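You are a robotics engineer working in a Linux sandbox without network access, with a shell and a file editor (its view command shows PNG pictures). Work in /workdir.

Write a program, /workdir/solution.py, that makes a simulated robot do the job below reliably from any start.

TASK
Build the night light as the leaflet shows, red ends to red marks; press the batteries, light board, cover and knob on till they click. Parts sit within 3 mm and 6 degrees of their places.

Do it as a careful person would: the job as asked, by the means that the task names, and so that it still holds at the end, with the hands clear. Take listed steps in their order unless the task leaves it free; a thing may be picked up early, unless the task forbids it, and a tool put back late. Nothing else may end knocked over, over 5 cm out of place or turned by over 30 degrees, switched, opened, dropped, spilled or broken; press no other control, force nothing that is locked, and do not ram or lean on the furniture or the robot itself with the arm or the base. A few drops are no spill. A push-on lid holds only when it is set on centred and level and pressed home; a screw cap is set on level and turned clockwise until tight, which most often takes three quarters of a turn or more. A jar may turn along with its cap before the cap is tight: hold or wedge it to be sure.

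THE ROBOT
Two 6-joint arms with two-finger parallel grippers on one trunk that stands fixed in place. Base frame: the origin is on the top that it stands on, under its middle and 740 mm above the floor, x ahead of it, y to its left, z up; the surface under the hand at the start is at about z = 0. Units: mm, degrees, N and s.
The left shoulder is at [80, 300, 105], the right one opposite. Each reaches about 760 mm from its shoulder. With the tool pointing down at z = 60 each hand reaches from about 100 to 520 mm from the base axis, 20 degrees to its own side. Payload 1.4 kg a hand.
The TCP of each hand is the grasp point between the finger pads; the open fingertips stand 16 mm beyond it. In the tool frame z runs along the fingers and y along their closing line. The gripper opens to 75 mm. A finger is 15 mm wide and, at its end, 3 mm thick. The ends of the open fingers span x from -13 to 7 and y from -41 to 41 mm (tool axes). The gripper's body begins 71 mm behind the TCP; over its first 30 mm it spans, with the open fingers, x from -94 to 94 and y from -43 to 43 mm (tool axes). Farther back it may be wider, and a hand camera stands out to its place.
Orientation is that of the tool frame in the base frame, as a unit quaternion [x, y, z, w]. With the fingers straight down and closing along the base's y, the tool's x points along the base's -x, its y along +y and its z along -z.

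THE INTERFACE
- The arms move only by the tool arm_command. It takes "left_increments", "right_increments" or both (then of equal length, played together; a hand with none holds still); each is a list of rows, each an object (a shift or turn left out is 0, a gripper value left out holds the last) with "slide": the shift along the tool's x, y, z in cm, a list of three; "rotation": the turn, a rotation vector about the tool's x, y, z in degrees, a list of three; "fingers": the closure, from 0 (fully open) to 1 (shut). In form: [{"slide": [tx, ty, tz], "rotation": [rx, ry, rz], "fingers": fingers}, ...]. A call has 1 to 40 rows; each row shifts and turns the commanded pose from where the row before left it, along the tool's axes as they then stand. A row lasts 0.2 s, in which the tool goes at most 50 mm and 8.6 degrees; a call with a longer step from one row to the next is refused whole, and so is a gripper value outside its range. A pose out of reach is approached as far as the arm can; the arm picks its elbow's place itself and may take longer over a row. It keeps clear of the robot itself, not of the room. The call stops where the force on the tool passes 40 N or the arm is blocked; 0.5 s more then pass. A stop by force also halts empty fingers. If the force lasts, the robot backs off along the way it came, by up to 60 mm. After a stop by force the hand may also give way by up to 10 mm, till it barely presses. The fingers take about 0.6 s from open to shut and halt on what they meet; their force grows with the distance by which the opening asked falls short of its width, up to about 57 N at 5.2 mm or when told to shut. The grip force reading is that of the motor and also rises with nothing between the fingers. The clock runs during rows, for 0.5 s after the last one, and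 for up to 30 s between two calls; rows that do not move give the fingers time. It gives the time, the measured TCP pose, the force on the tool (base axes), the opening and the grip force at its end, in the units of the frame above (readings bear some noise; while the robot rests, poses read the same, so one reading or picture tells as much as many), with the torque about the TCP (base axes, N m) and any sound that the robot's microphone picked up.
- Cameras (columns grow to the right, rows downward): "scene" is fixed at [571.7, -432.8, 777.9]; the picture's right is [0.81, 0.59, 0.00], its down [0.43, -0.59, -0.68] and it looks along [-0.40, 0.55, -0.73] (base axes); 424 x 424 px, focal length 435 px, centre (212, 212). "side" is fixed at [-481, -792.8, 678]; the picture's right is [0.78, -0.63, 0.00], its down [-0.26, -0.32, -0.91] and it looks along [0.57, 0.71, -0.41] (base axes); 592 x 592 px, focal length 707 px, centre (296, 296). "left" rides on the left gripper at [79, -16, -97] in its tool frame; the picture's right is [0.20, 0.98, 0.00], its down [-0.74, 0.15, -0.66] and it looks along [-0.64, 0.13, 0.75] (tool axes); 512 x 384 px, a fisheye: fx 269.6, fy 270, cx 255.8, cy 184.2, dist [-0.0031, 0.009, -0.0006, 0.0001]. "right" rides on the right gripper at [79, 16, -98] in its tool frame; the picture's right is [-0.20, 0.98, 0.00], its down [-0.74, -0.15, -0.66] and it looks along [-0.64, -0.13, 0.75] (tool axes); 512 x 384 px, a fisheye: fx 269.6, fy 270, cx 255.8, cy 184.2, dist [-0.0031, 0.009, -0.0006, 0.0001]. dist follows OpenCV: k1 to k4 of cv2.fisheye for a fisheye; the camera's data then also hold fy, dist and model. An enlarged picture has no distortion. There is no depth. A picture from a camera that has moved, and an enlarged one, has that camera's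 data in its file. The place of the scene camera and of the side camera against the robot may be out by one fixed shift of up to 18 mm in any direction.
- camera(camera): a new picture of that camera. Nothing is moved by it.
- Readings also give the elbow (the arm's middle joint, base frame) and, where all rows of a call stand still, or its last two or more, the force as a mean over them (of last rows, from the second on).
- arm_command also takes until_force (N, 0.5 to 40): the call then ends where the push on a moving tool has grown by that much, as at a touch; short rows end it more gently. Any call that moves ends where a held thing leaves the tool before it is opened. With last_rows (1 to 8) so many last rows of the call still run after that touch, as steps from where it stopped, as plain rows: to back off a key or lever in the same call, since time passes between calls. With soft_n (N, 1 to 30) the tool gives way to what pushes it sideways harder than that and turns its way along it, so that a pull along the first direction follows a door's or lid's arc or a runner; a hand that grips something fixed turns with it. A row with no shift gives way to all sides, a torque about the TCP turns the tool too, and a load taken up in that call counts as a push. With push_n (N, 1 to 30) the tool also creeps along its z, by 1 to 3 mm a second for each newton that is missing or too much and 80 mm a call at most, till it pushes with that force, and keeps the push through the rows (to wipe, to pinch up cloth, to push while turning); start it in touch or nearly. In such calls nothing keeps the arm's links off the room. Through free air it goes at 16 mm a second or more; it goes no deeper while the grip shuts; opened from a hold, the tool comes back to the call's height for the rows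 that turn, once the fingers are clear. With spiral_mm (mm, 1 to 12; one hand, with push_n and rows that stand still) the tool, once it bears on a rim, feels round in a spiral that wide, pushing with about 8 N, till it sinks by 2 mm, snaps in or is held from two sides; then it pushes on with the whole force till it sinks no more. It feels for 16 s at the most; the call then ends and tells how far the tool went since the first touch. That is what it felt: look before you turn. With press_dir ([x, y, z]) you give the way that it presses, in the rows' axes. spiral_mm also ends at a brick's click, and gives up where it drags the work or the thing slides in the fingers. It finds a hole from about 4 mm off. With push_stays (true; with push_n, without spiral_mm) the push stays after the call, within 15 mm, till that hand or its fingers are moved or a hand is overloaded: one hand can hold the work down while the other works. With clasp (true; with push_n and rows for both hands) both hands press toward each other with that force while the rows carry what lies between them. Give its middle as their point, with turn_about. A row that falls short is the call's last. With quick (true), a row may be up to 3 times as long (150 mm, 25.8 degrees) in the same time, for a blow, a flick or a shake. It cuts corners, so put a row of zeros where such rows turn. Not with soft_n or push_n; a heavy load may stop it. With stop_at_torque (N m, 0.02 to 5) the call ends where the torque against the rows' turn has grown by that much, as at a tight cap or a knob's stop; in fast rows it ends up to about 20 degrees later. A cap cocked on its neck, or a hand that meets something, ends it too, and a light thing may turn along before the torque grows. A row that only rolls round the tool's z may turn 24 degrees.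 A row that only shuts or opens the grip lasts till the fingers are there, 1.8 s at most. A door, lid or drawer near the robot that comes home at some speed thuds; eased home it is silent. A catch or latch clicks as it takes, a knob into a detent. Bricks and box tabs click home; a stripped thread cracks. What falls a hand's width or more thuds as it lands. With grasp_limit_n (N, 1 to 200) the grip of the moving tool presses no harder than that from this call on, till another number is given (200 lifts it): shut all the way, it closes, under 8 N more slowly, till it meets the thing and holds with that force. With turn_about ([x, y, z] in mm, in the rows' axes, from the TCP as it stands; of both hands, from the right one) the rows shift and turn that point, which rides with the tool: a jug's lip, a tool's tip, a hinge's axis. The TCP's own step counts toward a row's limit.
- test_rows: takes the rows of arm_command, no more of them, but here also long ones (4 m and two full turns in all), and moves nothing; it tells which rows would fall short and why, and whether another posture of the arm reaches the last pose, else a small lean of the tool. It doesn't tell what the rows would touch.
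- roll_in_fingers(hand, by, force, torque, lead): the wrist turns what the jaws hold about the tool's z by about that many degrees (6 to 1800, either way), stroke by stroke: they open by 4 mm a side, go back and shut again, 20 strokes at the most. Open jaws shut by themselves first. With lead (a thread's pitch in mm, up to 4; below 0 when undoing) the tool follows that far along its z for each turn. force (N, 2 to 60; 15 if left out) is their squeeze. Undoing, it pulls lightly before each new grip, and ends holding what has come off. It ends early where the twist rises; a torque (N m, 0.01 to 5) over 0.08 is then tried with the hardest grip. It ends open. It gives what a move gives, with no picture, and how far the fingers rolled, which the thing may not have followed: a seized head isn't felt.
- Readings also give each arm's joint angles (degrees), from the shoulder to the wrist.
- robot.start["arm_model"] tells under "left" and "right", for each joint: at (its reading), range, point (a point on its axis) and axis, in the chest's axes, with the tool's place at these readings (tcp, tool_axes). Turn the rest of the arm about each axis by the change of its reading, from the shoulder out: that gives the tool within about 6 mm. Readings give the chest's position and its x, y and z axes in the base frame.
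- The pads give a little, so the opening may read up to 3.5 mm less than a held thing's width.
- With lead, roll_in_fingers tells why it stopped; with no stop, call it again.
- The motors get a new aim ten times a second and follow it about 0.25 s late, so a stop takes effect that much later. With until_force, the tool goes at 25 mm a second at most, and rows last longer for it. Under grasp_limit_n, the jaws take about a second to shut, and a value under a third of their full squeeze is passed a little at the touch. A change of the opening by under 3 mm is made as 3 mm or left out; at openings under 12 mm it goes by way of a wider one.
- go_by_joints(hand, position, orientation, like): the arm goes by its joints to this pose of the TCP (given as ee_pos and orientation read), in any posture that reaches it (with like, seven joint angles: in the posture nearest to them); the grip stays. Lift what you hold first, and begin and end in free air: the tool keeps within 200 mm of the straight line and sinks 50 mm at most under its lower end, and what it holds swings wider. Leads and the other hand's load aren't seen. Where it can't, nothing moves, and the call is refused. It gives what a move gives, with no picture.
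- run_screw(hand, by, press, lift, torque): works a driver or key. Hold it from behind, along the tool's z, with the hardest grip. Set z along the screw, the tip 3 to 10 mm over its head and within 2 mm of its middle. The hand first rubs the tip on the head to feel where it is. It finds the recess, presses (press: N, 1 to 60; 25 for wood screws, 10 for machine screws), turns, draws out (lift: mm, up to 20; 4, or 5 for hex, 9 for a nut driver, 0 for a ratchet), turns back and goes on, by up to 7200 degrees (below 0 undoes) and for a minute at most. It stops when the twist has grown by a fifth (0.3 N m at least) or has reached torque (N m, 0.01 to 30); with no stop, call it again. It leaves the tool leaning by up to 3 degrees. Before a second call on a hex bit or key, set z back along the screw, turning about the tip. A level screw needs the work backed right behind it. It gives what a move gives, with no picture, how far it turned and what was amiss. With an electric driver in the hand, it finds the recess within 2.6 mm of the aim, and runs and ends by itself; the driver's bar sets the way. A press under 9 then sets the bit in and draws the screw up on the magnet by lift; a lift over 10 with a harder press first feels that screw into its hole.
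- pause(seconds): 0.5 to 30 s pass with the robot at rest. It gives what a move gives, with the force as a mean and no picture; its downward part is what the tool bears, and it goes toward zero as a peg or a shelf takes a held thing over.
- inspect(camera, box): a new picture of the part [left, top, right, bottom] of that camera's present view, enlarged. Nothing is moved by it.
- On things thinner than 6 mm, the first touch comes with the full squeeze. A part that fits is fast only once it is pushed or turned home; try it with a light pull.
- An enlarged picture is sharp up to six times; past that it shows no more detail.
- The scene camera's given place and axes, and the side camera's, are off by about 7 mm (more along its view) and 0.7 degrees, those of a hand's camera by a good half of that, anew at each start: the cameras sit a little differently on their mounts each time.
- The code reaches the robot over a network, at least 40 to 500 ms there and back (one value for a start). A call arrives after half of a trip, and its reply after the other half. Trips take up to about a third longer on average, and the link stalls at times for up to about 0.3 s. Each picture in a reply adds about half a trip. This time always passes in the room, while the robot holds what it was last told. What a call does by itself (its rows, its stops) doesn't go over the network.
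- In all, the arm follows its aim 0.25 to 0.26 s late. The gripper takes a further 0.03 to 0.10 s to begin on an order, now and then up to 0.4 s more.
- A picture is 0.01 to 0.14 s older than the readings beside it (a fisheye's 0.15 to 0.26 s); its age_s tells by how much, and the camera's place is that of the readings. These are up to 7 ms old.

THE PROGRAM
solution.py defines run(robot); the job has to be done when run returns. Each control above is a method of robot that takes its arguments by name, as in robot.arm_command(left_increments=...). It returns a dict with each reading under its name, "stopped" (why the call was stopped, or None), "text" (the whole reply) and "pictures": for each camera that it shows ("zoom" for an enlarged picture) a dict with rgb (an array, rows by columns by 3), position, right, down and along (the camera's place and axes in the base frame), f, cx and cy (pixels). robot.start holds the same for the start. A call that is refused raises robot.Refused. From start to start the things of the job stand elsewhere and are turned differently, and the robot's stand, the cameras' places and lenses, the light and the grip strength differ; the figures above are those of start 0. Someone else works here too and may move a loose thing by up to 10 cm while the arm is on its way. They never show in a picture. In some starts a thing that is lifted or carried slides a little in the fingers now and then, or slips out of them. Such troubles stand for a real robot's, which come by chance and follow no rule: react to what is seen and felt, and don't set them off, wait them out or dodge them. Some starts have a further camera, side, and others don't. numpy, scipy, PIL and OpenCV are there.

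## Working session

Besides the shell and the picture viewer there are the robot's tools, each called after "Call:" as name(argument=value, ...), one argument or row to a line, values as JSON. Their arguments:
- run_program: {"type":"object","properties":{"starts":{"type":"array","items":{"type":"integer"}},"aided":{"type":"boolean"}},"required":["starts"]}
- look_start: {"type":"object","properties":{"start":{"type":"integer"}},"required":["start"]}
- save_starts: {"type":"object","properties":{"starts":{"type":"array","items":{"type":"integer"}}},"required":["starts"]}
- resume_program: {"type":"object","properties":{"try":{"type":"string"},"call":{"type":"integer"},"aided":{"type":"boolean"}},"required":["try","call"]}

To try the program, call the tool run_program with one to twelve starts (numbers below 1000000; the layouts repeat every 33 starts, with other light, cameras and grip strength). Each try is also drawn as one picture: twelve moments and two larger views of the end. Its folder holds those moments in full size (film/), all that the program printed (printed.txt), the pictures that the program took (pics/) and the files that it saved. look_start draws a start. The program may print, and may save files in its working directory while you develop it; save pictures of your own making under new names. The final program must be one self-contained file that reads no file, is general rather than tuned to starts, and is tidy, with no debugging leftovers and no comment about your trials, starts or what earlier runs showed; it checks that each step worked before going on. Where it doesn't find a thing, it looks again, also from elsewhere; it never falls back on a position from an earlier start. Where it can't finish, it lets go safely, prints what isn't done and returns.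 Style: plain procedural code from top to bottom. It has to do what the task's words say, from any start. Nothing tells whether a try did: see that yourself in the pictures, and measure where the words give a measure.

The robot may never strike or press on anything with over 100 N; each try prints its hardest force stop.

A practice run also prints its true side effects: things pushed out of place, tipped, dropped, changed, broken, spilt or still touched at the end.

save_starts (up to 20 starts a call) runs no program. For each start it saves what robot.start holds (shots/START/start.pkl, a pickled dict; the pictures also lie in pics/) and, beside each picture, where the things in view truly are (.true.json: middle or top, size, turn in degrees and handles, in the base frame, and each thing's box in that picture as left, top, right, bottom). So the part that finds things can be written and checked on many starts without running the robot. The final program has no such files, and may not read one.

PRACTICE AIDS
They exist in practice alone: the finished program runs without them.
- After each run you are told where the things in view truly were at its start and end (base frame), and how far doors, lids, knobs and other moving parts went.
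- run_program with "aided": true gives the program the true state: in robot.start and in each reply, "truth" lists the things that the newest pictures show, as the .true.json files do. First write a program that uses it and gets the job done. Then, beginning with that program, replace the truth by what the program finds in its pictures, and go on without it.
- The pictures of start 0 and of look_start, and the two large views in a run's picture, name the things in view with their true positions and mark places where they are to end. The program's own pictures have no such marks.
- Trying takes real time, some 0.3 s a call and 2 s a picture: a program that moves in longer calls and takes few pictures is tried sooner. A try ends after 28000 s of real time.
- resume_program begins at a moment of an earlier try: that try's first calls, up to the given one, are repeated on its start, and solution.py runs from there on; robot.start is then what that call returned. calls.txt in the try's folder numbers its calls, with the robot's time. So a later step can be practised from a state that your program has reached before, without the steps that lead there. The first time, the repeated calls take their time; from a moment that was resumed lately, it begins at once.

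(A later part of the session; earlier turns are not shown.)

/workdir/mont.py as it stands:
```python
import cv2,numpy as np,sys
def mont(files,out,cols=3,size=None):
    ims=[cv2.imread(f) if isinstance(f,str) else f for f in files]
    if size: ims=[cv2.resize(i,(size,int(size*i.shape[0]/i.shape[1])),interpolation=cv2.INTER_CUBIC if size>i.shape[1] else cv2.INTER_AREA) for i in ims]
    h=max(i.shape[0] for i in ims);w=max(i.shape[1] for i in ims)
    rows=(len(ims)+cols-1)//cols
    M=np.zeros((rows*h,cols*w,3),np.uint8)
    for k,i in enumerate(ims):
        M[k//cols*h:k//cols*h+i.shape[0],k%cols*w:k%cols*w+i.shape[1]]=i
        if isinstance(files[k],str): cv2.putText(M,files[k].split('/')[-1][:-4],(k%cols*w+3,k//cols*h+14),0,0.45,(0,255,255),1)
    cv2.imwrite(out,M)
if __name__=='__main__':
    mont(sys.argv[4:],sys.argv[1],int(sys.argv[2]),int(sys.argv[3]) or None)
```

Call:
run_program(
  starts=[7,1],
  aided=true,
)

```text
start 7: the program ran to its end; ended at 547 s after 261 calls; force stops 0; side effects: none; picture: runs/011_start7/film.png
truly, at the start (base frame, mm): lamp base middle [277.0, 158.0, 27.0], turned 91.0 degrees; wave panel middle [257.0, -100.0, 31.0], turned -73.0 degrees; hill panel middle [301.0, -87.0, 43.0], turned -73.0 degrees; mountain panel middle [345.0, -73.0, 56.0], turned -73.0 degrees; sun panel middle [388.0, -61.0, 70.0], turned -73.0 degrees; battery middle [367.0, 505.0, 7.0], turned 147.0 degrees; battery middle [166.0, 608.0, 7.0], turned -7.0 degrees; light board middle [433.0, 541.0, 8.0], turned 102.0 degrees; slotted cover middle [199.0, 392.0, 22.0], turned -101.0 degrees; dimmer knob middle [401.0, 341.0, 9.0], turned 17.0 degrees; battery rest middle [260.0, 530.0, 7.0], turned 0.0 degrees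; panel rack middle [323.0, -80.0, 10.0], turned -73.0 degrees
truly, at the end (base frame, mm): lamp base middle [278.0, 157.0, 27.0], turned 91.0 degrees; wave panel middle [275.0, 158.0, 65.0], turned -89.0 degrees; hill panel middle [264.0, 157.0, 77.0], turned -89.0 degrees; mountain panel middle [253.0, 157.0, 90.0], turned -89.0 degrees; sun panel middle [242.0, 157.0, 104.0], turned -89.0 degrees; battery middle [306.0, 118.0, 28.0], turned 90.0 degrees; battery middle [305.0, 198.0, 28.0], turned 91.0 degrees; light board middle [259.0, 157.0, 24.0], turned 91.0 degrees; slotted cover middle [278.0, 157.0, 32.0], turned 91.0 degrees; dimmer knob middle [306.0, 158.0, 51.0], turned -155.0 degrees; panel rack middle [321.0, -80.0, 10.0], turned -74.0 degrees; leaflet middle [612.0, 238.0, 133.0], turned -95.0 degrees; battery rest middle [260.0, 530.0, 7.0], turned 0.0 degrees
.9  0.   0.3  0.5]
[225 478s]   #64 observe cover share 1.00 n 183 odd 1 moved [ 0.7  0.  -0.4  0.  -0.2  0.1]
[227 481s]   #65 observe cover share 1.00 n 182 odd 1 moved [ 0.1 -0.3 -0.2  0.1 -0.  -0. ]
[227 481s]     settle [ 0.7 -0.3  3.  -0.   0.1  0.4]
[228 483s]     settle [-0.6  0.2 -2.  -0.  -0.1 -0.1]
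[229 485s]     settle [-0.6  0.6 -1.7 -0.2 -0.1  0.1]
[230 486s]     settle [-0.4 -0.4  0.   0.1 -0.   0.1]
[231 490s] down [ 1.5  0.1  0.8  0.3 -0.5 -0.2] F [0.4 0.2 2.8] None
[232 492s] press 4 [ 0.3 -1.   0.2  0.3 -0.3 -0.3] F [ 0.7 -0.1  4.5] None None
[234 495s] eased [ 1.5  0.4  1.6  0.4 -0.5 -0.3] F [ 0.1  0.5 -0.9]
[237 499s]   #66 observe cover share 1.00 n 187 odd 1 moved [-0.2  0.4 -0.2  0.1 -0.1 -0. ]
[237 499s] [('mountain panel', [253.0, 157.0, 90.0], -89.0, 0, [40.0, 140.0])] [('slotted cover', [278.0, 157.0, 32.0], 91.0, 0, [10.0, 54.0])]
[237 499s] ===== sun left 120.0 19.999999999999993
[239 504s]   #67 observe sun share 0.50 n 53 odd -1 moved [ 1.4  0.3 -0.5 -1.2 -0.2  0. ]
[239 504s] not seen
[240 507s]     settle [-3.   1.2 -2.6 -0.3 -0.5  0.2]
[241 509s]     settle [ 1.6 -0.2  1.9  0.1  0.3 -0. ]
[242 510s]     settle [-2.4 -0.3 -2.7 -0.2 -0.4  0.2]
[243 512s]     settle [ 1.6  0.3  2.9  0.1  0.3 -0. ]
[244 513s]     settle [-0.2 -0.1 -0.3  0.1 -0.1  0.2]
[245 516s] closed tool [385.9 -59.3 128.5] lag [-0.1 -0.3  1.  -0.8 -0.3  0.3] F [ 0.1 -0.1  0.4] open 3.4 None
[247 518s]   #68 held sun share 0.41 n 47 odd -1 moved [-0.9  0.3  1.1  0.1 -0.3  0.2]
[247 518s] [('sun panel', [386.0, -60.0, 91.0], -74.0, 2, [27.0, 156.0])] mine [389.4 -61.4  27.7]
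[249 526s]   #69 held sun share 0.35 n 36 odd -1 moved [-0.1  0.3  0.3  0.1 -0.8  0.1]
[250 526s]   #70 observe cover share 1.00 n 77 odd 1 moved [ 0.3 -0.4 -0.1  0.2 -0.2  0.1]
[252 530s]   #71 observe cover share 1.00 n 77 odd 1 moved [-0.1  0.3 -0.1  0.3 -0.2 -0.1]
[252 530s]     settle [ 0.   0.8  0.6 -0.2  0.  -0.3]
[253 532s]     settle [-0.5 -1.2 -0.   0.2 -0.2  0. ]
[254 533s]     settle [-0.1  0.2  0.  -0.2  0.   0.1]
[255 536s] down [ 1.5 -0.1  0.4  0.2 -0.4  0. ] F [ 0.2 -0.4  2.6] None
[256 539s] press 4 [ 1.  -0.8 -0.   0.4 -0.4 -0.1] F [-0.2  0.   5.8] None None
[258 542s] eased [ 0.9  0.2  0.3  0.6 -0.2  0. ] F [-0.6  0.8 -1.3]
[261 546s]   #72 observe cover share 1.00 n 76 odd 3 moved [-0.3  0.8  0.1  0.3 -0.1 -0.2]
[261 546s] [('sun panel', [242.0, 157.0, 104.0], -89.0, 0, [40.0, 168.0])] [('slotted cover', [278.0, 157.0, 32.0], 91.0, 0, [10.0, 54.0])]
calls 261 cpu 15

start 1: the program ran to its end; ended at 454 s after 247 calls; force stops 0; side effects: none; picture: runs/011_start1/film.png
truly, at the start (base frame, mm): lamp base middle [245.0, 211.0, 27.0], turned -122.0 degrees; wave panel middle [112.0, 23.0, 31.0], turned -110.0 degrees; hill panel middle [156.0, 7.0, 43.0], turned -110.0 degrees; mountain panel middle [199.0, -9.0, 56.0], turned -110.0 degrees; sun panel middle [241.0, -24.0, 70.0], turned -110.0 degrees; battery middle [53.0, 536.0, 7.0], turned 50.0 degrees; battery middle [380.0, 751.0, 7.0], turned 101.0 degrees; light board middle [222.0, 375.0, 8.0], turned 76.0 degrees; slotted cover middle [439.0, 253.0, 22.0], turned 89.0 degrees; dimmer knob middle [306.0, 489.0, 9.0], turned 115.0 degrees; leaflet middle [613.0, 278.0, 133.0], turned -92.0 degrees; battery rest middle [260.0, 630.0, 7.0], turned 0.0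 degrees; panel rack middle [177.0, -1.0, 10.0], turned -110.0 degrees
truly, at the end (base frame, mm): lamp base middle [245.0, 212.0, 27.0], turned -123.0 degrees; wave panel middle [112.0, 23.0, 31.0], turned -110.0 degrees; hill panel middle [256.0, 204.0, 77.0], turned 57.0 degrees; mountain panel middle [266.0, 199.0, 90.0], turned 57.0 degrees; sun panel middle [241.0, -24.0, 70.0], turned -110.0 degrees; battery middle [243.0, 261.0, 28.0], turned -123.0 degrees; battery middle [200.0, 193.0, 27.0], turned -123.0 degrees; light board middle [261.0, 202.0, 24.0], turned -123.0 degrees; slotted cover middle [245.0, 212.0, 32.0], turned -123.0 degrees; dimmer knob middle [379.0, 499.0, 9.0], turned 116.0 degrees; panel rack middle [177.0, -1.0, 10.0], turned -110.0 degrees; leaflet middle [613.0, 278.0, 133.0], turned -92.0 degrees; battery rest middle [260.0, 630.0, 7.0], turned 0.0 degrees
10 392s]   #56 observe cover share 0.99 n 309 odd 2 moved [ 1.2 -0.   0.7  0.  -0.1 -0.1]
[212 394s]   #57 observe cover share 0.98 n 322 odd 1 moved [ 0.2  0.3 -0.1  0.1  0.1 -0.1]
[212 394s]     settle [-0.2 -1.7  1.2  0.4 -0.2 -0.3]
[213 395s]     settle [ 0.1 -0.5  0.1  0.1 -0.1  0.2]
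[214 398s] down [ 0.7 -0.   0.2 -0.   0.  -0.1] F [2.2 0.3 3.9] None
[215 400s] press 4 [ 1.4  0.  -0.6 -0.3 -0.1 -0.2] F [1.7 1.6 7.4] None None
[217 403s] eased [ 0.7 -0.3  0.  -0.2  0.1 -0.2] F [-1.1  0.4  0.1]
[220 407s]   #58 observe cover share 0.99 n 335 odd 1 moved [-0.4 -0.5  0.2 -0.1 -0.   0.1]
[220 407s] [('hill panel', [256.0, 204.0, 77.0], 57.0, 0, [40.0, 113.0])] [('slotted cover', [245.0, 212.0, 32.0], -123.0, 0, [10.0, 54.0])]
[220 407s] ===== mountain left 94.72865812779223 4.999999999999992
[222 415s]   #59 observe mountain share 0.84 n 88 odd 1 moved [ 1.  -0.5 -1.3 -0.1 -0.1 -0.3]
[224 416s]   #60 observe mountain share 0.76 n 82 odd 1 moved [-0.2  0.4 -0.5 -0.1 -0.1 -0.1]
[225 418s]     settle [ 1.8 -0.5  1.4  0.2 -0.1 -0.2]
[226 420s]     settle [-0.1  0.8 -1.3 -0.3 -0.1  0. ]
[227 421s]     settle [ 0.3  0.4 -1.  -0.2 -0.2 -0. ]
[228 422s] closed tool [186.5 -41.8  96.9] lag [-0.   1.  -1.6  0.7  0.2  0. ] F [ 0.7 -2.1  0.2] open 3.1 None
[230 424s]   #61 held mountain share 0.86 n 108 odd -1 moved [ 0.2  0.1 -0.6  0.4 -0.2 -0.2]
[230 424s] [('mountain panel', [198.0, -9.0, 78.0], -110.0, 1, [28.0, 128.0])] mine [198.1 -10.5  27. ]
[233 435s]   #62 held mountain share 0.98 n 99 odd -1 moved [ 3.8 -0.2 -1.9 -0.3 -2.6 -0. ]
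[234 435s]   #63 observe cover share 0.98 n 235 odd 1 moved [-0.4 -0.   0.2 -0.1 -0.   0.1]
[236 437s]   #64 observe cover share 0.88 n 208 odd 1 moved [ 0.4  0.4  0.1 -0.  -0.1  0.1]
[236 437s]     settle [ 1.  -1.  -0.2  0.4  0.1 -0.2]
[237 439s]     settle [ 0.2 -0.2 -0.9  0.4  0.1 -0.1]
[238 440s]     settle [-0.4 -0.2 -0.8 -0.   0.  -0.1]
[239 441s]     settle [ 0.2 -0.5 -0.8 -0.1  0.  -0.1]
[240 442s]     settle [ 0.   0.1 -0.2 -0.2  0.1 -0.2]
[241 445s] down [-0.1 -0.2  0.9 -0.2 -0.1 -0.1] F [1.9 0.2 3.6] None
[242 447s] press 4 [ 0.6  0.   0.3 -0.2 -0.3 -0.1] F [1.1 0.6 7. ] None None
[244 450s] eased [ 0.   0.1  1.2 -0.4 -0.1  0. ] F [ 0.6 -0.3 -1.3]
[247 454s]   #65 observe cover share 0.89 n 213 odd 1 moved [ 0.6 -0.2  0.  -0.2 -0.1  0. ]
[247 454s] [('mountain panel', [266.0, 199.0, 90.0], 57.0, 0, [40.0, 140.0])] [('slotted cover', [245.0, 212.0, 32.0], -123.0, 0, [10.0, 54.0])]
[247 454s] no plan sun
calls 247 cpu 14
```

```bash
cd /workdir; grep -v -E 'settle|mount|observe (base|cover) share (0\.[89]|1)' runs/011_start7/printed.txt | cut -c1-200 | sed -n '1,100p'
```

```text
[22 44s]   #9 observe board share 1.00 n 254 odd 4 moved [ 1.7 -0.4 -0.8  0.4 -1.4  0.4]
[27 58s]   #11 observe rack share 0.87 n 41 odd 1 moved [-2.   1.5 -3.2 -2.4  2.3 -3.2]
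[32 74s]   #13 observe sun share 0.65 n 65 odd 3 moved [ 3.8  2.4  0.5  1.7 -0.7 -0.5]
[33 84s] ===== first battery left 132.0 0.0
[35 88s]   #14 observe first battery share 0.93 n 119 odd 10 moved [ 3.7 -1.  -1.7  0.1 -1.3  0.4]
[37 90s]   #15 observe first battery share 0.92 n 140 odd 4 moved [ 0.8  0.2  0.2 -0.1 -0.7 -0. ]
[40 97s] closed tool [365.7 505.9  18.2] lag [-0.   0.3 -0.1 -0.3 -0.   0.1] F [-1.1 -0.2 -0.1] open 12.9 None
[42 100s]   #16 held first battery share 0.89 n 76 odd -1 moved [-0.5  0.3  0.7  0.1 -0.3  0.3]
[42 100s] [('battery', [369.0, 506.0, 41.0], 147.0, 2, [33.0, 48.0]), ('battery', [166.0, 608.0, 7.0], -7.0, 0, [0.0, 14.0])] mine [367.8 506.2  41.8]
[44 108s]   #17 held first battery share 0.90 n 77 odd -1 moved [ 0.2  0.1  0.3 -1.  -0.3  0. ]
[49 117s] down [-0.2  0.2  2.6  0.   0.  -0.1] F [ 1.2 -0.9  2.6] None
[50 119s] press 5 [-0.5  0.5  1.2  0.   0.4 -0.1] F [ 0.7 -0.8  5.8] None None
[51 122s] press 10 [-0.8  0.6 -2.9  0.2  0.1 -0.1] F [ 1.2 -0.7  6.1] None snap
[53 125s] eased [ 0.5 -0.3 -1.6  0.1 -0.  -0. ] F [ 1.1 -1.5 -0.1]
[56 129s] [('battery', [306.0, 118.0, 28.0], 91.0, 3, [20.0, 36.0]), ('battery', [166.0, 608.0, 7.0], -7.0, 0, [0.0, 14.0])] [('lamp base', [277.0, 157.0, 27.0], 91.0, 0, [0.0, 53.0])]
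[56 129s] ===== second battery left 132.0 0.0
[58 137s]   #21 observe second battery share 0.94 n 118 odd 4 moved [-2.2  0.6 -2.1 -0.2 -0.1  0.1]
[60 139s]   #22 observe second battery share 0.89 n 136 odd 0 moved [ 0.2 -0.1 -0.  -0.   0.1  0.1]
[63 146s] closed tool [165.1 608.4  18.4] lag [ 0.1  0.7 -0.3 -0.1  0.1 -0. ] F [-0.1 -0.5  0.2] open 12.9 None
[65 149s]   #23 held second battery share 0.91 n 75 odd -1 moved [ 0.9 -0.   0.8  0.3  0.4  0.1]
[65 149s] [('battery', [306.0, 118.0, 28.0], 91.0, 3, [20.0, 36.0]), ('battery', [166.0, 609.0, 41.0], -7.0, 1, [34.0, 48.0])] mine [165.3 608.3  42.1]
[67 157s]   #24 held second battery share 0.96 n 79 odd -1 moved [-0.4 -0.1  0.7  0.6  1.1  0.3]
[75 170s] down [ 0.5  0.2  2.6 -0.1  0.   0. ] F [-0.1 -0.2  1.2] None
[76 172s] press 5 [ 0.5  0.6  0.7  0.  -0.2 -0.1] F [0.7 0.2 5.1] None None
[77 174s] press 10 [ 1.6  1.8 -3.3  0.5 -0.4 -0.1] F [ 1.2 -1.2  5.6] None None
[78 177s] press 15 [ 1.6  2.6 -4.8  0.8 -0.5 -0. ] F [ 1.1 -0.6  9.1] None snap
[80 180s] eased [ 0.2 -0.2 -2.6  0.2  0.  -0.2] F [ 1.1 -0.  -0.7]
[83 184s] [('battery', [306.0, 118.0, 28.0], 91.0, 3, [20.0, 36.0]), ('battery', [304.0, 198.0, 28.0], 91.0, 2, [20.0, 36.0])] [('lamp base', [277.0, 157.0, 27.0], 91.0, 0, [0.0, 53.0])]
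[83 184s] ===== board left 115.5124282836914 0.0
[85 192s]   #28 observe board share 0.83 n 277 odd 24 moved [ 3.8  1.1  3.7  0.5 -0.7  0.3]
[87 195s]   #29 observe board share 0.79 n 228 odd 8 moved [ 0.7  1.1  1.   0.3 -0.4  0.1]
[90 201s] closed tool [434.2 543.7  20.9] lag [-0.1  0.   0.8 -0.7 -0.1 -0.1] F [-0.4 -0.1  0.1] open 35.0 None
[92 203s]   #30 held board share 0.72 n 184 odd -1 moved [ 1.1 -1.2  0.8 -0.1 -0.3  0.1]
[92 203s] [('light board', [433.0, 541.0, 32.0], 102.0, 1, [24.0, 40.0])] mine [432.7 540.5  25.7]
[95 217s]   #31 held board share 0.76 n 191 odd -1 moved [ 0.  -0.   0.  -0.2  0.1  0.1]
[104 231s] down [-0.4 -0.5  2.7 -0.4  0.3  0.2] F [ 0.  -0.4  4.1] None
[105 233s] press 5 [ 0.1 -0.   1.9 -0.2  0.4  0.1] F [ 0.2 -0.3  7.1] None None
[106 236s] press 10 [-0.   0.5  1.1 -0.   0.4 -0. ] F [ 0.7 -0.9 11.6] None None
[107 238s] press 15 [-0.9  0.3 -0.3  0.2  0.5 -0. ] F [-0.4 -0.4 14.4] None snap
[109 241s] eased [-0.4 -0.7  1.3  0.   0.3 -0.2] F [ 1.2 -0.1 -0.5]
[112 246s] [('light board', [259.0, 157.0, 24.0], 91.0, 0, [16.0, 31.0])] [('lamp base', [278.0, 157.0, 27.0], 91.0, 0, [0.0, 53.0])]
[112 246s] ===== cover left 132.0 0.0
[119 264s] closed tool [217.  387.6  49.3] lag [ 0.4 -0.1  0.6 -0.4  0.2  0.4] F [1.  0.8 0.2] open 49.0 None
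[121 268s]   #36 held cover share 0.87 n 239 odd -1 moved [ 0.  -0.6 -0.4 -0.  -0.1 -0.2]
[121 268s] [('slotted cover', [201.0, 393.0, 76.0], -101.0, 0, [54.0, 98.0])] mine [199.8 391.7  53.3]
[123 276s]   #37 observe base share 0.75 n 199 odd 2 moved [-0.3 -0.3  0.5 -0.1  0.1 -0.3]
[127 286s]   #39 held cover share 0.76 n 207 odd -1 moved [-0.3 -0.1 -0.2 -0.3  0.1 -0.1]
[132 298s] down [-0.2 -0.2  0.6 -0.3  0.2  0.1] F [ 0.5 -0.4  3.1] None
[133 300s] press 5 [-0.3  0.2 -0.2  0.   0.2  0.1] F [-0.5  0.4  5.4] None None
[134 302s] press 10 [-0.7  0.8 -0.7  0.2  0.2 -0. ] F [ 0.1 -0.4  9.3] None None
[135 305s] press 15 [-0.7  1.3 -1.2  0.3  0.2  0.1] F [ 0.6 -0.6 14.3] None None
[136 307s] press 20 [-0.8  1.4 -2.6  0.4  0.3  0.3] F [ 0.7 -1.  19. ] None snap
[138 311s] eased [ 0.2 -0.6 -0.4 -0.1 -0.   0.1] F [-0.7  0.8 -1.5]
[141 315s] [('slotted cover', [278.0, 157.0, 32.0], 91.0, 0, [10.0, 54.0])] [('slotted cover', [278.0, 157.0, 32.0], 91.0, 0, [10.0, 54.0])]
[141 315s] ===== knob left 132.0 0.0
[143 322s]   #41 observe knob share 0.74 n 87 odd 4 moved [-1.5  0.2  0.1  0.1 -0.1  4. ]
[149 332s] closed tool [400.  340.7  20.1] lag [ 0.1  0.1  0.5 -0.5 -0.1 -0. ] F [ 0.5 -0.2  0.5] open 20.7 None
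[151 335s]   #42 held knob share 0.77 n 60 odd -1 moved [ 0.9 -0.5 -0.  -1.  -0.6  3.4]
[151 335s] [('dimmer knob', [403.0, 341.0, 33.0], 17.0, 0, [25.0, 42.0])] mine [401.1 340.5  25.7]
[153 343s]   #43 held knob share 0.56 n 41 odd -1 moved [-0.1  0.1  0.3 -0.  -1.2 -1.2]
[159 353s] down [-1.2  0.8  1.9  0.3  0.5  0.2] F [0.4 0.1 1.1] None
[160 355s] press 5 [ 0.5  0.4  0.5  0.2  0.1 -0.1] F [0.4 1.3 5.7] None None
[161 358s] press 10 [ 1.2 -0.4 -0.3 -0.  -0.2 -0.2] F [ 0.5  0.4 10.7] None None
[162 360s] press 15 [ 1.6 -0.8 -1.7 -0.3 -0.3 -0.1] F [ 1.2 -0.9 14.6] None snap
[164 363s] eased [-2.1  0.3  0.8 -0.   0.5 -0.1] F [ 0.3 -0.3 -0.8]
[167 367s] [('dimmer knob', [306.0, 158.0, 51.0], -155.0, 0, [43.0, 60.0])] [('slotted cover', [278.0, 157.0, 32.0], 91.0, 0, [10.0, 54.0])]
[167 367s] ===== wave left 125.84355926513672 4.999999999999992
[169 374s]   #47 observe wave share 1.00 n 85 odd 4 moved [ 0.5 -3.1 -2.4 -0.4  0.1 -0.7]
[171 376s]   #48 observe wave share 1.00 n 124 odd 1 moved [ 0.4  0.3 -0.6  0.  -0.   0.1]
[178 388s] closed tool [ 256.1 -101.1   57.8] lag [-0.2 -0.4  0.8 -0.5 -0.  -0.2] F [ 1.1 -2.   0.3] open 3.1 None
[180 390s]   #49 held wave share 1.00 n 77 odd -1 moved [-0.   0.5 -0.4  0.2 -0.2 -0. ]
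[180 390s] [('wave panel', [256.0, -100.0, 53.0], -74.0, 0, [28.0, 77.0])] mine [ 256.3 -101.2   27.2]
[182 396s]   #50 held wave share 0.99 n 74 odd -1 moved [-0.1  0.   0.3  0.1 -0.1  0.1]
[187 405s] down [ 0.   0.3 -0.   0.3 -0.2 -0.1] F [ 0.5 -0.2  4.1] None
[188 407s] press 4 [ 0.7 -0.6 -0.4  0.2 -0.3 -0.2] F [-0.1 -0.3  7.1] None None
[190 410s] eased [-0.3  0.4  0.1  0.3 -0.3 -0.1] F [ 0.5 -1.6  0.5]
[193 414s] [('wave panel', [275.0, 158.0, 65.0], -89.0, 0, [40.0, 89.0])] [('slotted cover', [278.0, 157.0, 32.0], 91.0, 0, [10.0, 54.0])]
[193 414s] ===== hill left 116.5 10.000000000000012
[195 419s]   #54 observe hill share 0.82 n 80 odd 4 moved [ 1.  -2.9 -1.7 -0.7 -0.2 -0.9]
[197 421s]   #55 observe hill share 0.64 n 84 odd 2 moved [ 0.5  0.6 -0.3  0.2 -0.4  0. ]
[200 427s] closed tool [291.2 -52.6  77.2] lag [-0.1 -0.7  0.9 -0.9  0.1 -0. ] F [ 1.5 -1.5  0.3] open 3.1 None
[202 429s]   #56 held hill share 0.86 n 56 odd -1 moved [ 0.9  1.   0.1  0.1 -0.8 -0.6]
[202 429s] [('hill panel', [300.0, -87.0, 65.0], -74.0, 0, [28.0, 101.0])] mine [300.9 -88.6  27.9]
[204 437s]   #57 held hill share 0.88 n 58 odd -1 moved [-0.5  0.2  0.8  0.   0.1  0.4]
[209 446s] down [ 0.1  0.6  1.1  0.5 -0.2  0.1] F [ 0.9 -1.1  4.9] None
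[210 449s] press 4 [ 0.1 -0.3  0.2  0.5 -0.3  0.1] F [-0.3  0.8  6.3] None None
[212 452s] eased [ 0.6  0.3  0.9  0.4 -0.5  0.2] F [-0.2  0.1 -0.6]
[215 456s] [('hill panel', [264.0, 157.0, 77.0], -89.0, 0, [40.0, 113.0])] [('slotted cover', [278.0, 157.0, 32.0], 91.0, 0, [10.0, 54.0])]
[220 466s] closed tool [333.7 -36.5 101.1] lag [-0.1 -0.3  0.8 -0.9 -0.   0.1] F [-0.8  1.5 -0.3] open 3.1 None
[231 490s] down [ 1.5  0.1  0.8  0.3 -0.5 -0.2] F [0.4 0.2 2.8] None
[232 492s] press 4 [ 0.3 -1.   0.2  0.3 -0.3 -0.3] F [ 0.7 -0.1  4.5] None None
[234 495s] eased [ 1.5  0.4  1.6  0.4 -0.5 -0.3] F [ 0.1  0.5 -0.9]
[237 499s] ===== sun left 120.0 19.999999999999993
[239 504s]   #67 observe sun share 0.50 n 53 odd -1 moved [ 1.4  0.3 -0.5 -1.2 -0.2  0. ]
[239 504s] not seen
[245 516s] closed tool [385.9 -59.3 128.5] lag [-0.1 -0.3  1.  -0.8 -0.3  0.3] F [ 0.1 -0.1  0.4] open 3.4 None
[247 518s]   #68 held sun share 0.41 n 47 odd -1 moved [-0.9  0.3  1.1  0.1 -0.3  0.2]
[247 518s] [('sun panel', [386.0, -60.0, 91.0], -74.0, 2, [27.0, 156.0])] mine [389.4 -61.4  27.7]
[249 526s]   #69 held sun share 0.35 n 36 odd -1 moved [-0.1  0.3  0.3  0.1 -0.8  0.1]
[255 536s] down [ 1.5 -0.1  0.4  0.2 -0.4  0. ] F [ 0.2 -0.4  2.6] None
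```

```bash
cd /workdir; grep -v -E 'settle|mount|observe (base|cover) share (0\.[89]|1)' runs/011_start1/printed.txt | cut -c1-200 | sed -n '1,85p'
```

```text
[22 30s]   #9 observe board share 0.78 n 207 odd 77 moved [ 1.2  1.  -2.4 -4.7 -3.1  1.2]
[27 41s]   #11 observe rack share 1.00 n 23 odd 1 moved [-1.3 -0.1  2.2  0.1 -1.7  0.1]
[31 55s]   #13 observe sun share 0.48 n 38 odd -1 moved [ 3.2 -1.6 -4.5  0.3 -0.3 -0.1]
[32 64s] ===== first battery left 115.78047180175781 0.0
[34 69s]   #14 observe first battery share 1.00 n 104 odd 2 moved [ 5.3  2.4  2.9  0.6 -0.4  0.2]
[36 70s]   #15 observe first battery share 0.99 n 149 odd 1 moved [-0.   0.2  0.5  0.   0.5  0.1]
[39 76s] closed tool [ 52.7 536.8  17.5] lag [-0.  -0.6  0.4 -0.3 -0.2  0.1] F [0.6 1.1 0.2] open 12.9 None
[41 78s]   #16 held first battery share 0.98 n 82 odd -1 moved [0.5 0.5 0.6 0.1 0.6 0.1]
[41 78s] [('battery', [53.0, 537.0, 44.0], 50.0, 1, [37.0, 52.0]), ('battery', [380.0, 751.0, 7.0], 101.0, 0, [0.0, 14.0])] mine [ 53.7 536.9  45.4]
[43 86s]   #17 held first battery share 0.93 n 79 odd -1 moved [-0.1 -0.1  0.1  0.1  0.3  0. ]
[49 94s] down [ 0.2 -0.3  2.5  0.4 -0.   0.2] F [-0.7 -1.1  3.2] None
[50 96s] press 5 [ 0.7 -0.1  1.2  0.2 -0.5 -0.2] F [-0.1 -0.1  6.4] None None
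[51 98s] press 10 [ 1.3 -0.1 -2.8  0.  -0.6 -0.3] F [ 1.  -0.5  7. ] None snap
[53 101s] eased [ 0.1 -0.1 -2.5 -0.1 -0.3 -0.3] F [-1.   0.1 -0.3]
[56 105s] [('battery', [243.0, 260.0, 28.0], -123.0, 2, [20.0, 36.0]), ('battery', [380.0, 751.0, 7.0], 101.0, 0, [0.0, 14.0])] [('lamp base', [245.0, 212.0, 27.0], -122.0, 0, [0.0, 53.0])]
[56 105s] ===== second battery left 95.25997481749783 30.000000000000004
[59 115s]   #21 observe second battery share 0.89 n 97 odd 3 moved [ 3.   0.9  4.5 -0.4  0.1  0.5]
[61 117s]   #22 observe second battery share 0.88 n 134 odd 2 moved [-0.6 -0.5  0.8  0.   0.3  0. ]
[63 118s]   #23 observe second battery share 0.89 n 134 odd 1 moved [-0.4 -0.2  0.   0.1  0.2  0. ]
[68 127s] closed tool [380.  746.2  17.9] lag [-0.1 -0.8  0.9 -0.4 -0.1  0.1] F [0.7 0.6 0.5] open 12.6 None
[70 129s]   #24 held second battery share 0.92 n 77 odd -1 moved [-0.4  1.1  0.9  0.3 -0.2  0.2]
[70 129s] [('battery', [243.0, 260.0, 28.0], -123.0, 2, [20.0, 36.0]), ('battery', [379.0, 751.0, 49.0], 101.0, 1, [42.0, 56.0])] mine [379.4 750.9  49.2]
[73 146s]   #25 held second battery share 0.85 n 71 odd -1 moved [ 0.1  0.  -0.   0.1 -0.1  0. ]
[82 158s] down [ 0.5 -0.1  2.6  0.5 -0.2 -0. ] F [-0.1  0.1  5.4] None
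[83 160s] press 5 [ 0.1  0.1  2.   0.4 -0.1  0. ] F [0.3 0.1 7.8] None None
[84 162s] press 10 [-0.   0.3  0.5  0.1 -0.1 -0.3] F [1.3 0.6 9.3] None None
[85 164s] press 15 [-0.5  0.3  0.1  0.1  0.2 -0.2] F [-0.6  0.5 13.6] None None
[86 166s] press 20 [-0.7  0.4 -3.9 -0.   0.4 -0.4] F [ 0.2  0.3 16.2] None snap
[88 169s] eased [-0.1 -0.6 -2.8 -0.4 -0.5 -0.2] F [-1.4 -0.5  0.6]
[91 173s] [('battery', [243.0, 261.0, 28.0], -123.0, 2, [20.0, 36.0]), ('battery', [199.0, 193.0, 27.0], -123.0, 0, [20.0, 34.0])] [('lamp base', [245.0, 212.0, 27.0], -123.0, 0, [0.0, 53.0])]
[91 173s] ===== board left 115.50738143920898 0.0
[94 184s]   #29 observe board share 0.97 n 328 odd 2 moved [-1.  -0.8 -0.4  0.3 -0.2 -0.1]
[97 189s] closed tool [222.  374.   19.9] lag [-0.1 -0.3  0.6 -0.6 -0.3 -0.2] F [-0.3 -0.2  0.1] open 35.0 None
[99 191s]   #30 held board share 0.89 n 268 odd -1 moved [ 0.5  0.3  0.2  0.5 -0.2  0.2]
[99 191s] [('light board', [224.0, 375.0, 35.0], 76.0, 0, [28.0, 43.0])] mine [223.8 375.2  28.2]
[102 201s]   #31 held board share 0.89 n 268 odd -1 moved [-0.  -0.   0.1  0.   0.  -0. ]
[110 211s] down [-0.1  0.6  1.4  0.1  0.1  0.1] F [0.3 0.  0.8] None
[111 213s] press 5 [ 0.2  0.4  0.7 -0.1 -0.4  0.1] F [ 0.5 -0.6  6.3] None None
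[112 215s] press 10 [ 1.2  0.1  0.3  0.1 -0.4 -0.1] F [ 1.  -0.2 10. ] None None
[113 217s] press 15 [ 1.1 -0.1 -0.9  0.  -0.4 -0.1] F [ 1.4 -1.5 16.5] None snap
[115 220s] eased [-0.6  0.   0.1  0.2 -0.1  0.1] F [-1.3 -0.6 -1.2]
[118 224s] [('light board', [261.0, 202.0, 24.0], -123.0, 0, [16.0, 31.0])] [('lamp base', [245.0, 212.0, 27.0], -123.0, 0, [0.0, 53.0])]
[118 224s] ===== cover left 132.0 0.0
[125 240s] closed tool [420.4 252.6  49.5] lag [-0.4  0.6  0.1 -0.1 -0.2 -0.6] F [0.4 0.3 1.2] open 49.3 None
[127 243s]   #37 held cover share 0.81 n 296 odd -1 moved [-0.5 -0.1 -0.2 -0.2  0.  -0.1]
[127 243s] [('slotted cover', [439.0, 253.0, 72.0], 89.0, 1, [49.0, 95.0])] mine [439.2 251.5  49.9]
[130 253s]   #38 observe base share 0.65 n 117 odd 3 moved [-1.6  0.2  0.4  0.4  0.2 -0.3]
[132 257s]   #39 held cover share 0.67 n 221 odd -1 moved [0.1 0.  0.  0.2 0.  0. ]
[135 264s] down [-0.2 -0.1  1.7 -0.1  0.1 -0.2] F [0.4 0.3 0.5] None
[136 266s] press 5 [ 0.9 -0.   0.9 -0.  -0.1 -0.1] F [0.6 1.3 5.5] None None
[137 268s] press 10 [ 1.  -0.1  0.5 -0.2 -0.2  0.1] F [ 0.3  0.8 11. ] None None
[138 270s] press 15 [ 1.6  0.1  0.2 -0.1 -0.3  0. ] F [ 0.8  1.  15.1] None None
[139 272s] press 20 [ 1.3 -0.4 -0.8 -0.3 -0.3  0. ] F [-1.2  2.1 18.9] None snap
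[141 275s] eased [-1.2 -0.2  0.3 -0.2  0.1  0.1] F [-1.6  1.1 -2.1]
[144 279s] [('slotted cover', [245.0, 212.0, 32.0], -123.0, 0, [10.0, 54.0])] [('slotted cover', [245.0, 212.0, 32.0], -123.0, 0, [10.0, 54.0])]
[144 279s] ===== knob left 132.0 0.0
[147 291s]   #41 observe knob share 0.00 n 0 odd -1 moved [0. 0. 0. 0. 0. 0.]
[147 291s] not seen
[149 292s]   #42 observe knob share 0.00 n 0 odd -1 moved [ 0. -0.  0. -0. -0.  0.]
[149 292s] not seen
[152 297s] closed tool [306.3 488.8  20.1] lag [-0.2 -0.1  0.7 -0.6 -0.3 -0.4] F [0.4 0.3 0.5] open 0.0 None
[154 299s]   #43 held knob share 0.00 n 0 odd -1 moved [-0. -0.  0. -0. -0.  0.]
[154 299s] [('dimmer knob', [379.0, 499.0, 9.0], 116.0, 0, [0.0, 17.0])] mine [306.1 489.8  25.9]
[157 310s]   #44 held knob share 0.04 n 4 odd -1 moved [-0.3  3.7 -1.4 -3.1 -1.2  1.2]
[163 318s] down [ 0.3 -0.2  5.3  0.2 -0.   0.3] F [-1.   0.1  9.2] None
[171 328s] down [ 0.8 -0.1  5.6  0.3 -0.  -0.1] F [ 0.8 -0.4  7.7] None
[176 335s] down [-0.8 -0.9  5.4  0.1  0.1  0.4] F [-2.6 -0.6  6.8] None
[182 344s] down [-0.6 -0.6  5.6  0.2  0.1  0.2] F [-2.  -0.7  7.7] None
[183 346s] press 5 [-0.  -0.8  5.3 -0.  -0.2  0.2] F [-1.8 -0.8 12.6] None None
[184 348s] press 10 [ 0.8 -0.8  4.9  0.1 -0.2  0.1] F [-0.8  0.  16.6] None None
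[185 350s] press 15 [ 1.1 -1.4  3.4 -0.2 -0.2  0.1] F [-0.4  0.4 19.6] None None
[186 352s] press 20 [ 0.6 -2.8  2.2 -0.2 -0.3  0.2] F [-1.  -0.  24.5] None None
[187 354s] press 25 [ 1.5 -3.8  1.1 -0.5 -0.6  0. ] F [-0.3  0.2 28.9] None None
[188 356s] press 30 [ 1.2 -4.   0.9 -0.6 -0.5  0.3] F [-1.  -0.1 32.3] None None
[190 359s] eased [ 0.  -0.6  5.5  0.4  0.2  0.3] F [ 0.2 -0.  -0.1]
[193 362s] [('dimmer knob', [379.0, 499.0, 9.0], 116.0, 0, [0.0, 17.0])] [('slotted cover', [245.0, 212.0, 32.0], -123.0, 0, [10.0, 54.0])]
[193 362s] ===== wave left 126.00050354003906 0.0
[193 362s] no way
[193 362s] ===== hill left 119.8702461519799 0.0
[195 368s]   #51 observe hill share 0.86 n 89 odd 5 moved [ 0.7 -0.7 -2.9 -0.1  0.7 -0.3]
[197 370s]   #52 observe hill share 0.71 n 77 odd 3 moved [-0.6  0.6 -0.5 -0.2 -0.   0.1]
[199 371s]   #53 observe hill share 0.71 n 79 odd 1 moved [ 0.   0.2 -0.2 -0.1 -0.1  0.2]
[204 379s] closed tool [143.9 -26.7  77.1] lag [ 0.1  1.3 -1.5  0.7 -0.1  0. ] F [ 0.2 -0.1  0. ] open 3.1 None
[206 380s]   #54 held hill share 0.82 n 97 odd -1 moved [ 0.6 -0.2 -1.2 -0.  -0.3  0.1]
[206 380s] [('hill panel', [156.0, 5.0, 63.0], -110.0, 0, [27.0, 100.0])] mine [156.3   4.9  25.5]
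```

View /workdir/runs/011_start7/film.png

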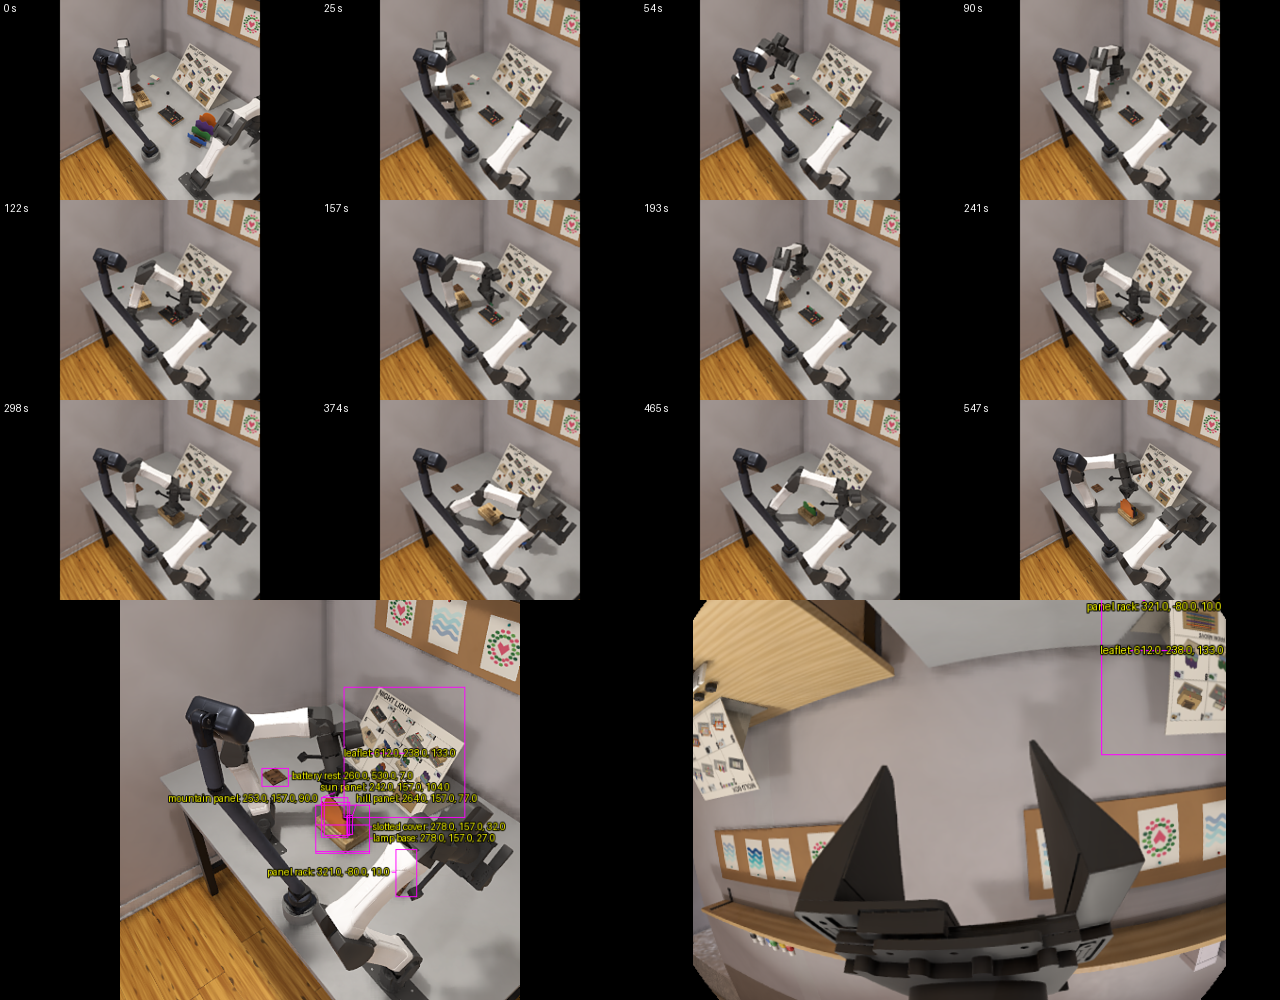

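```bash
cd /workdir
rm -f v/*.png; python3 mont.py v/a.png 4 400 runs/011_start7/t0{11,13,67,68,41,43,29,31,55,39,72,46}.jpg
```

```text
(no output)
```

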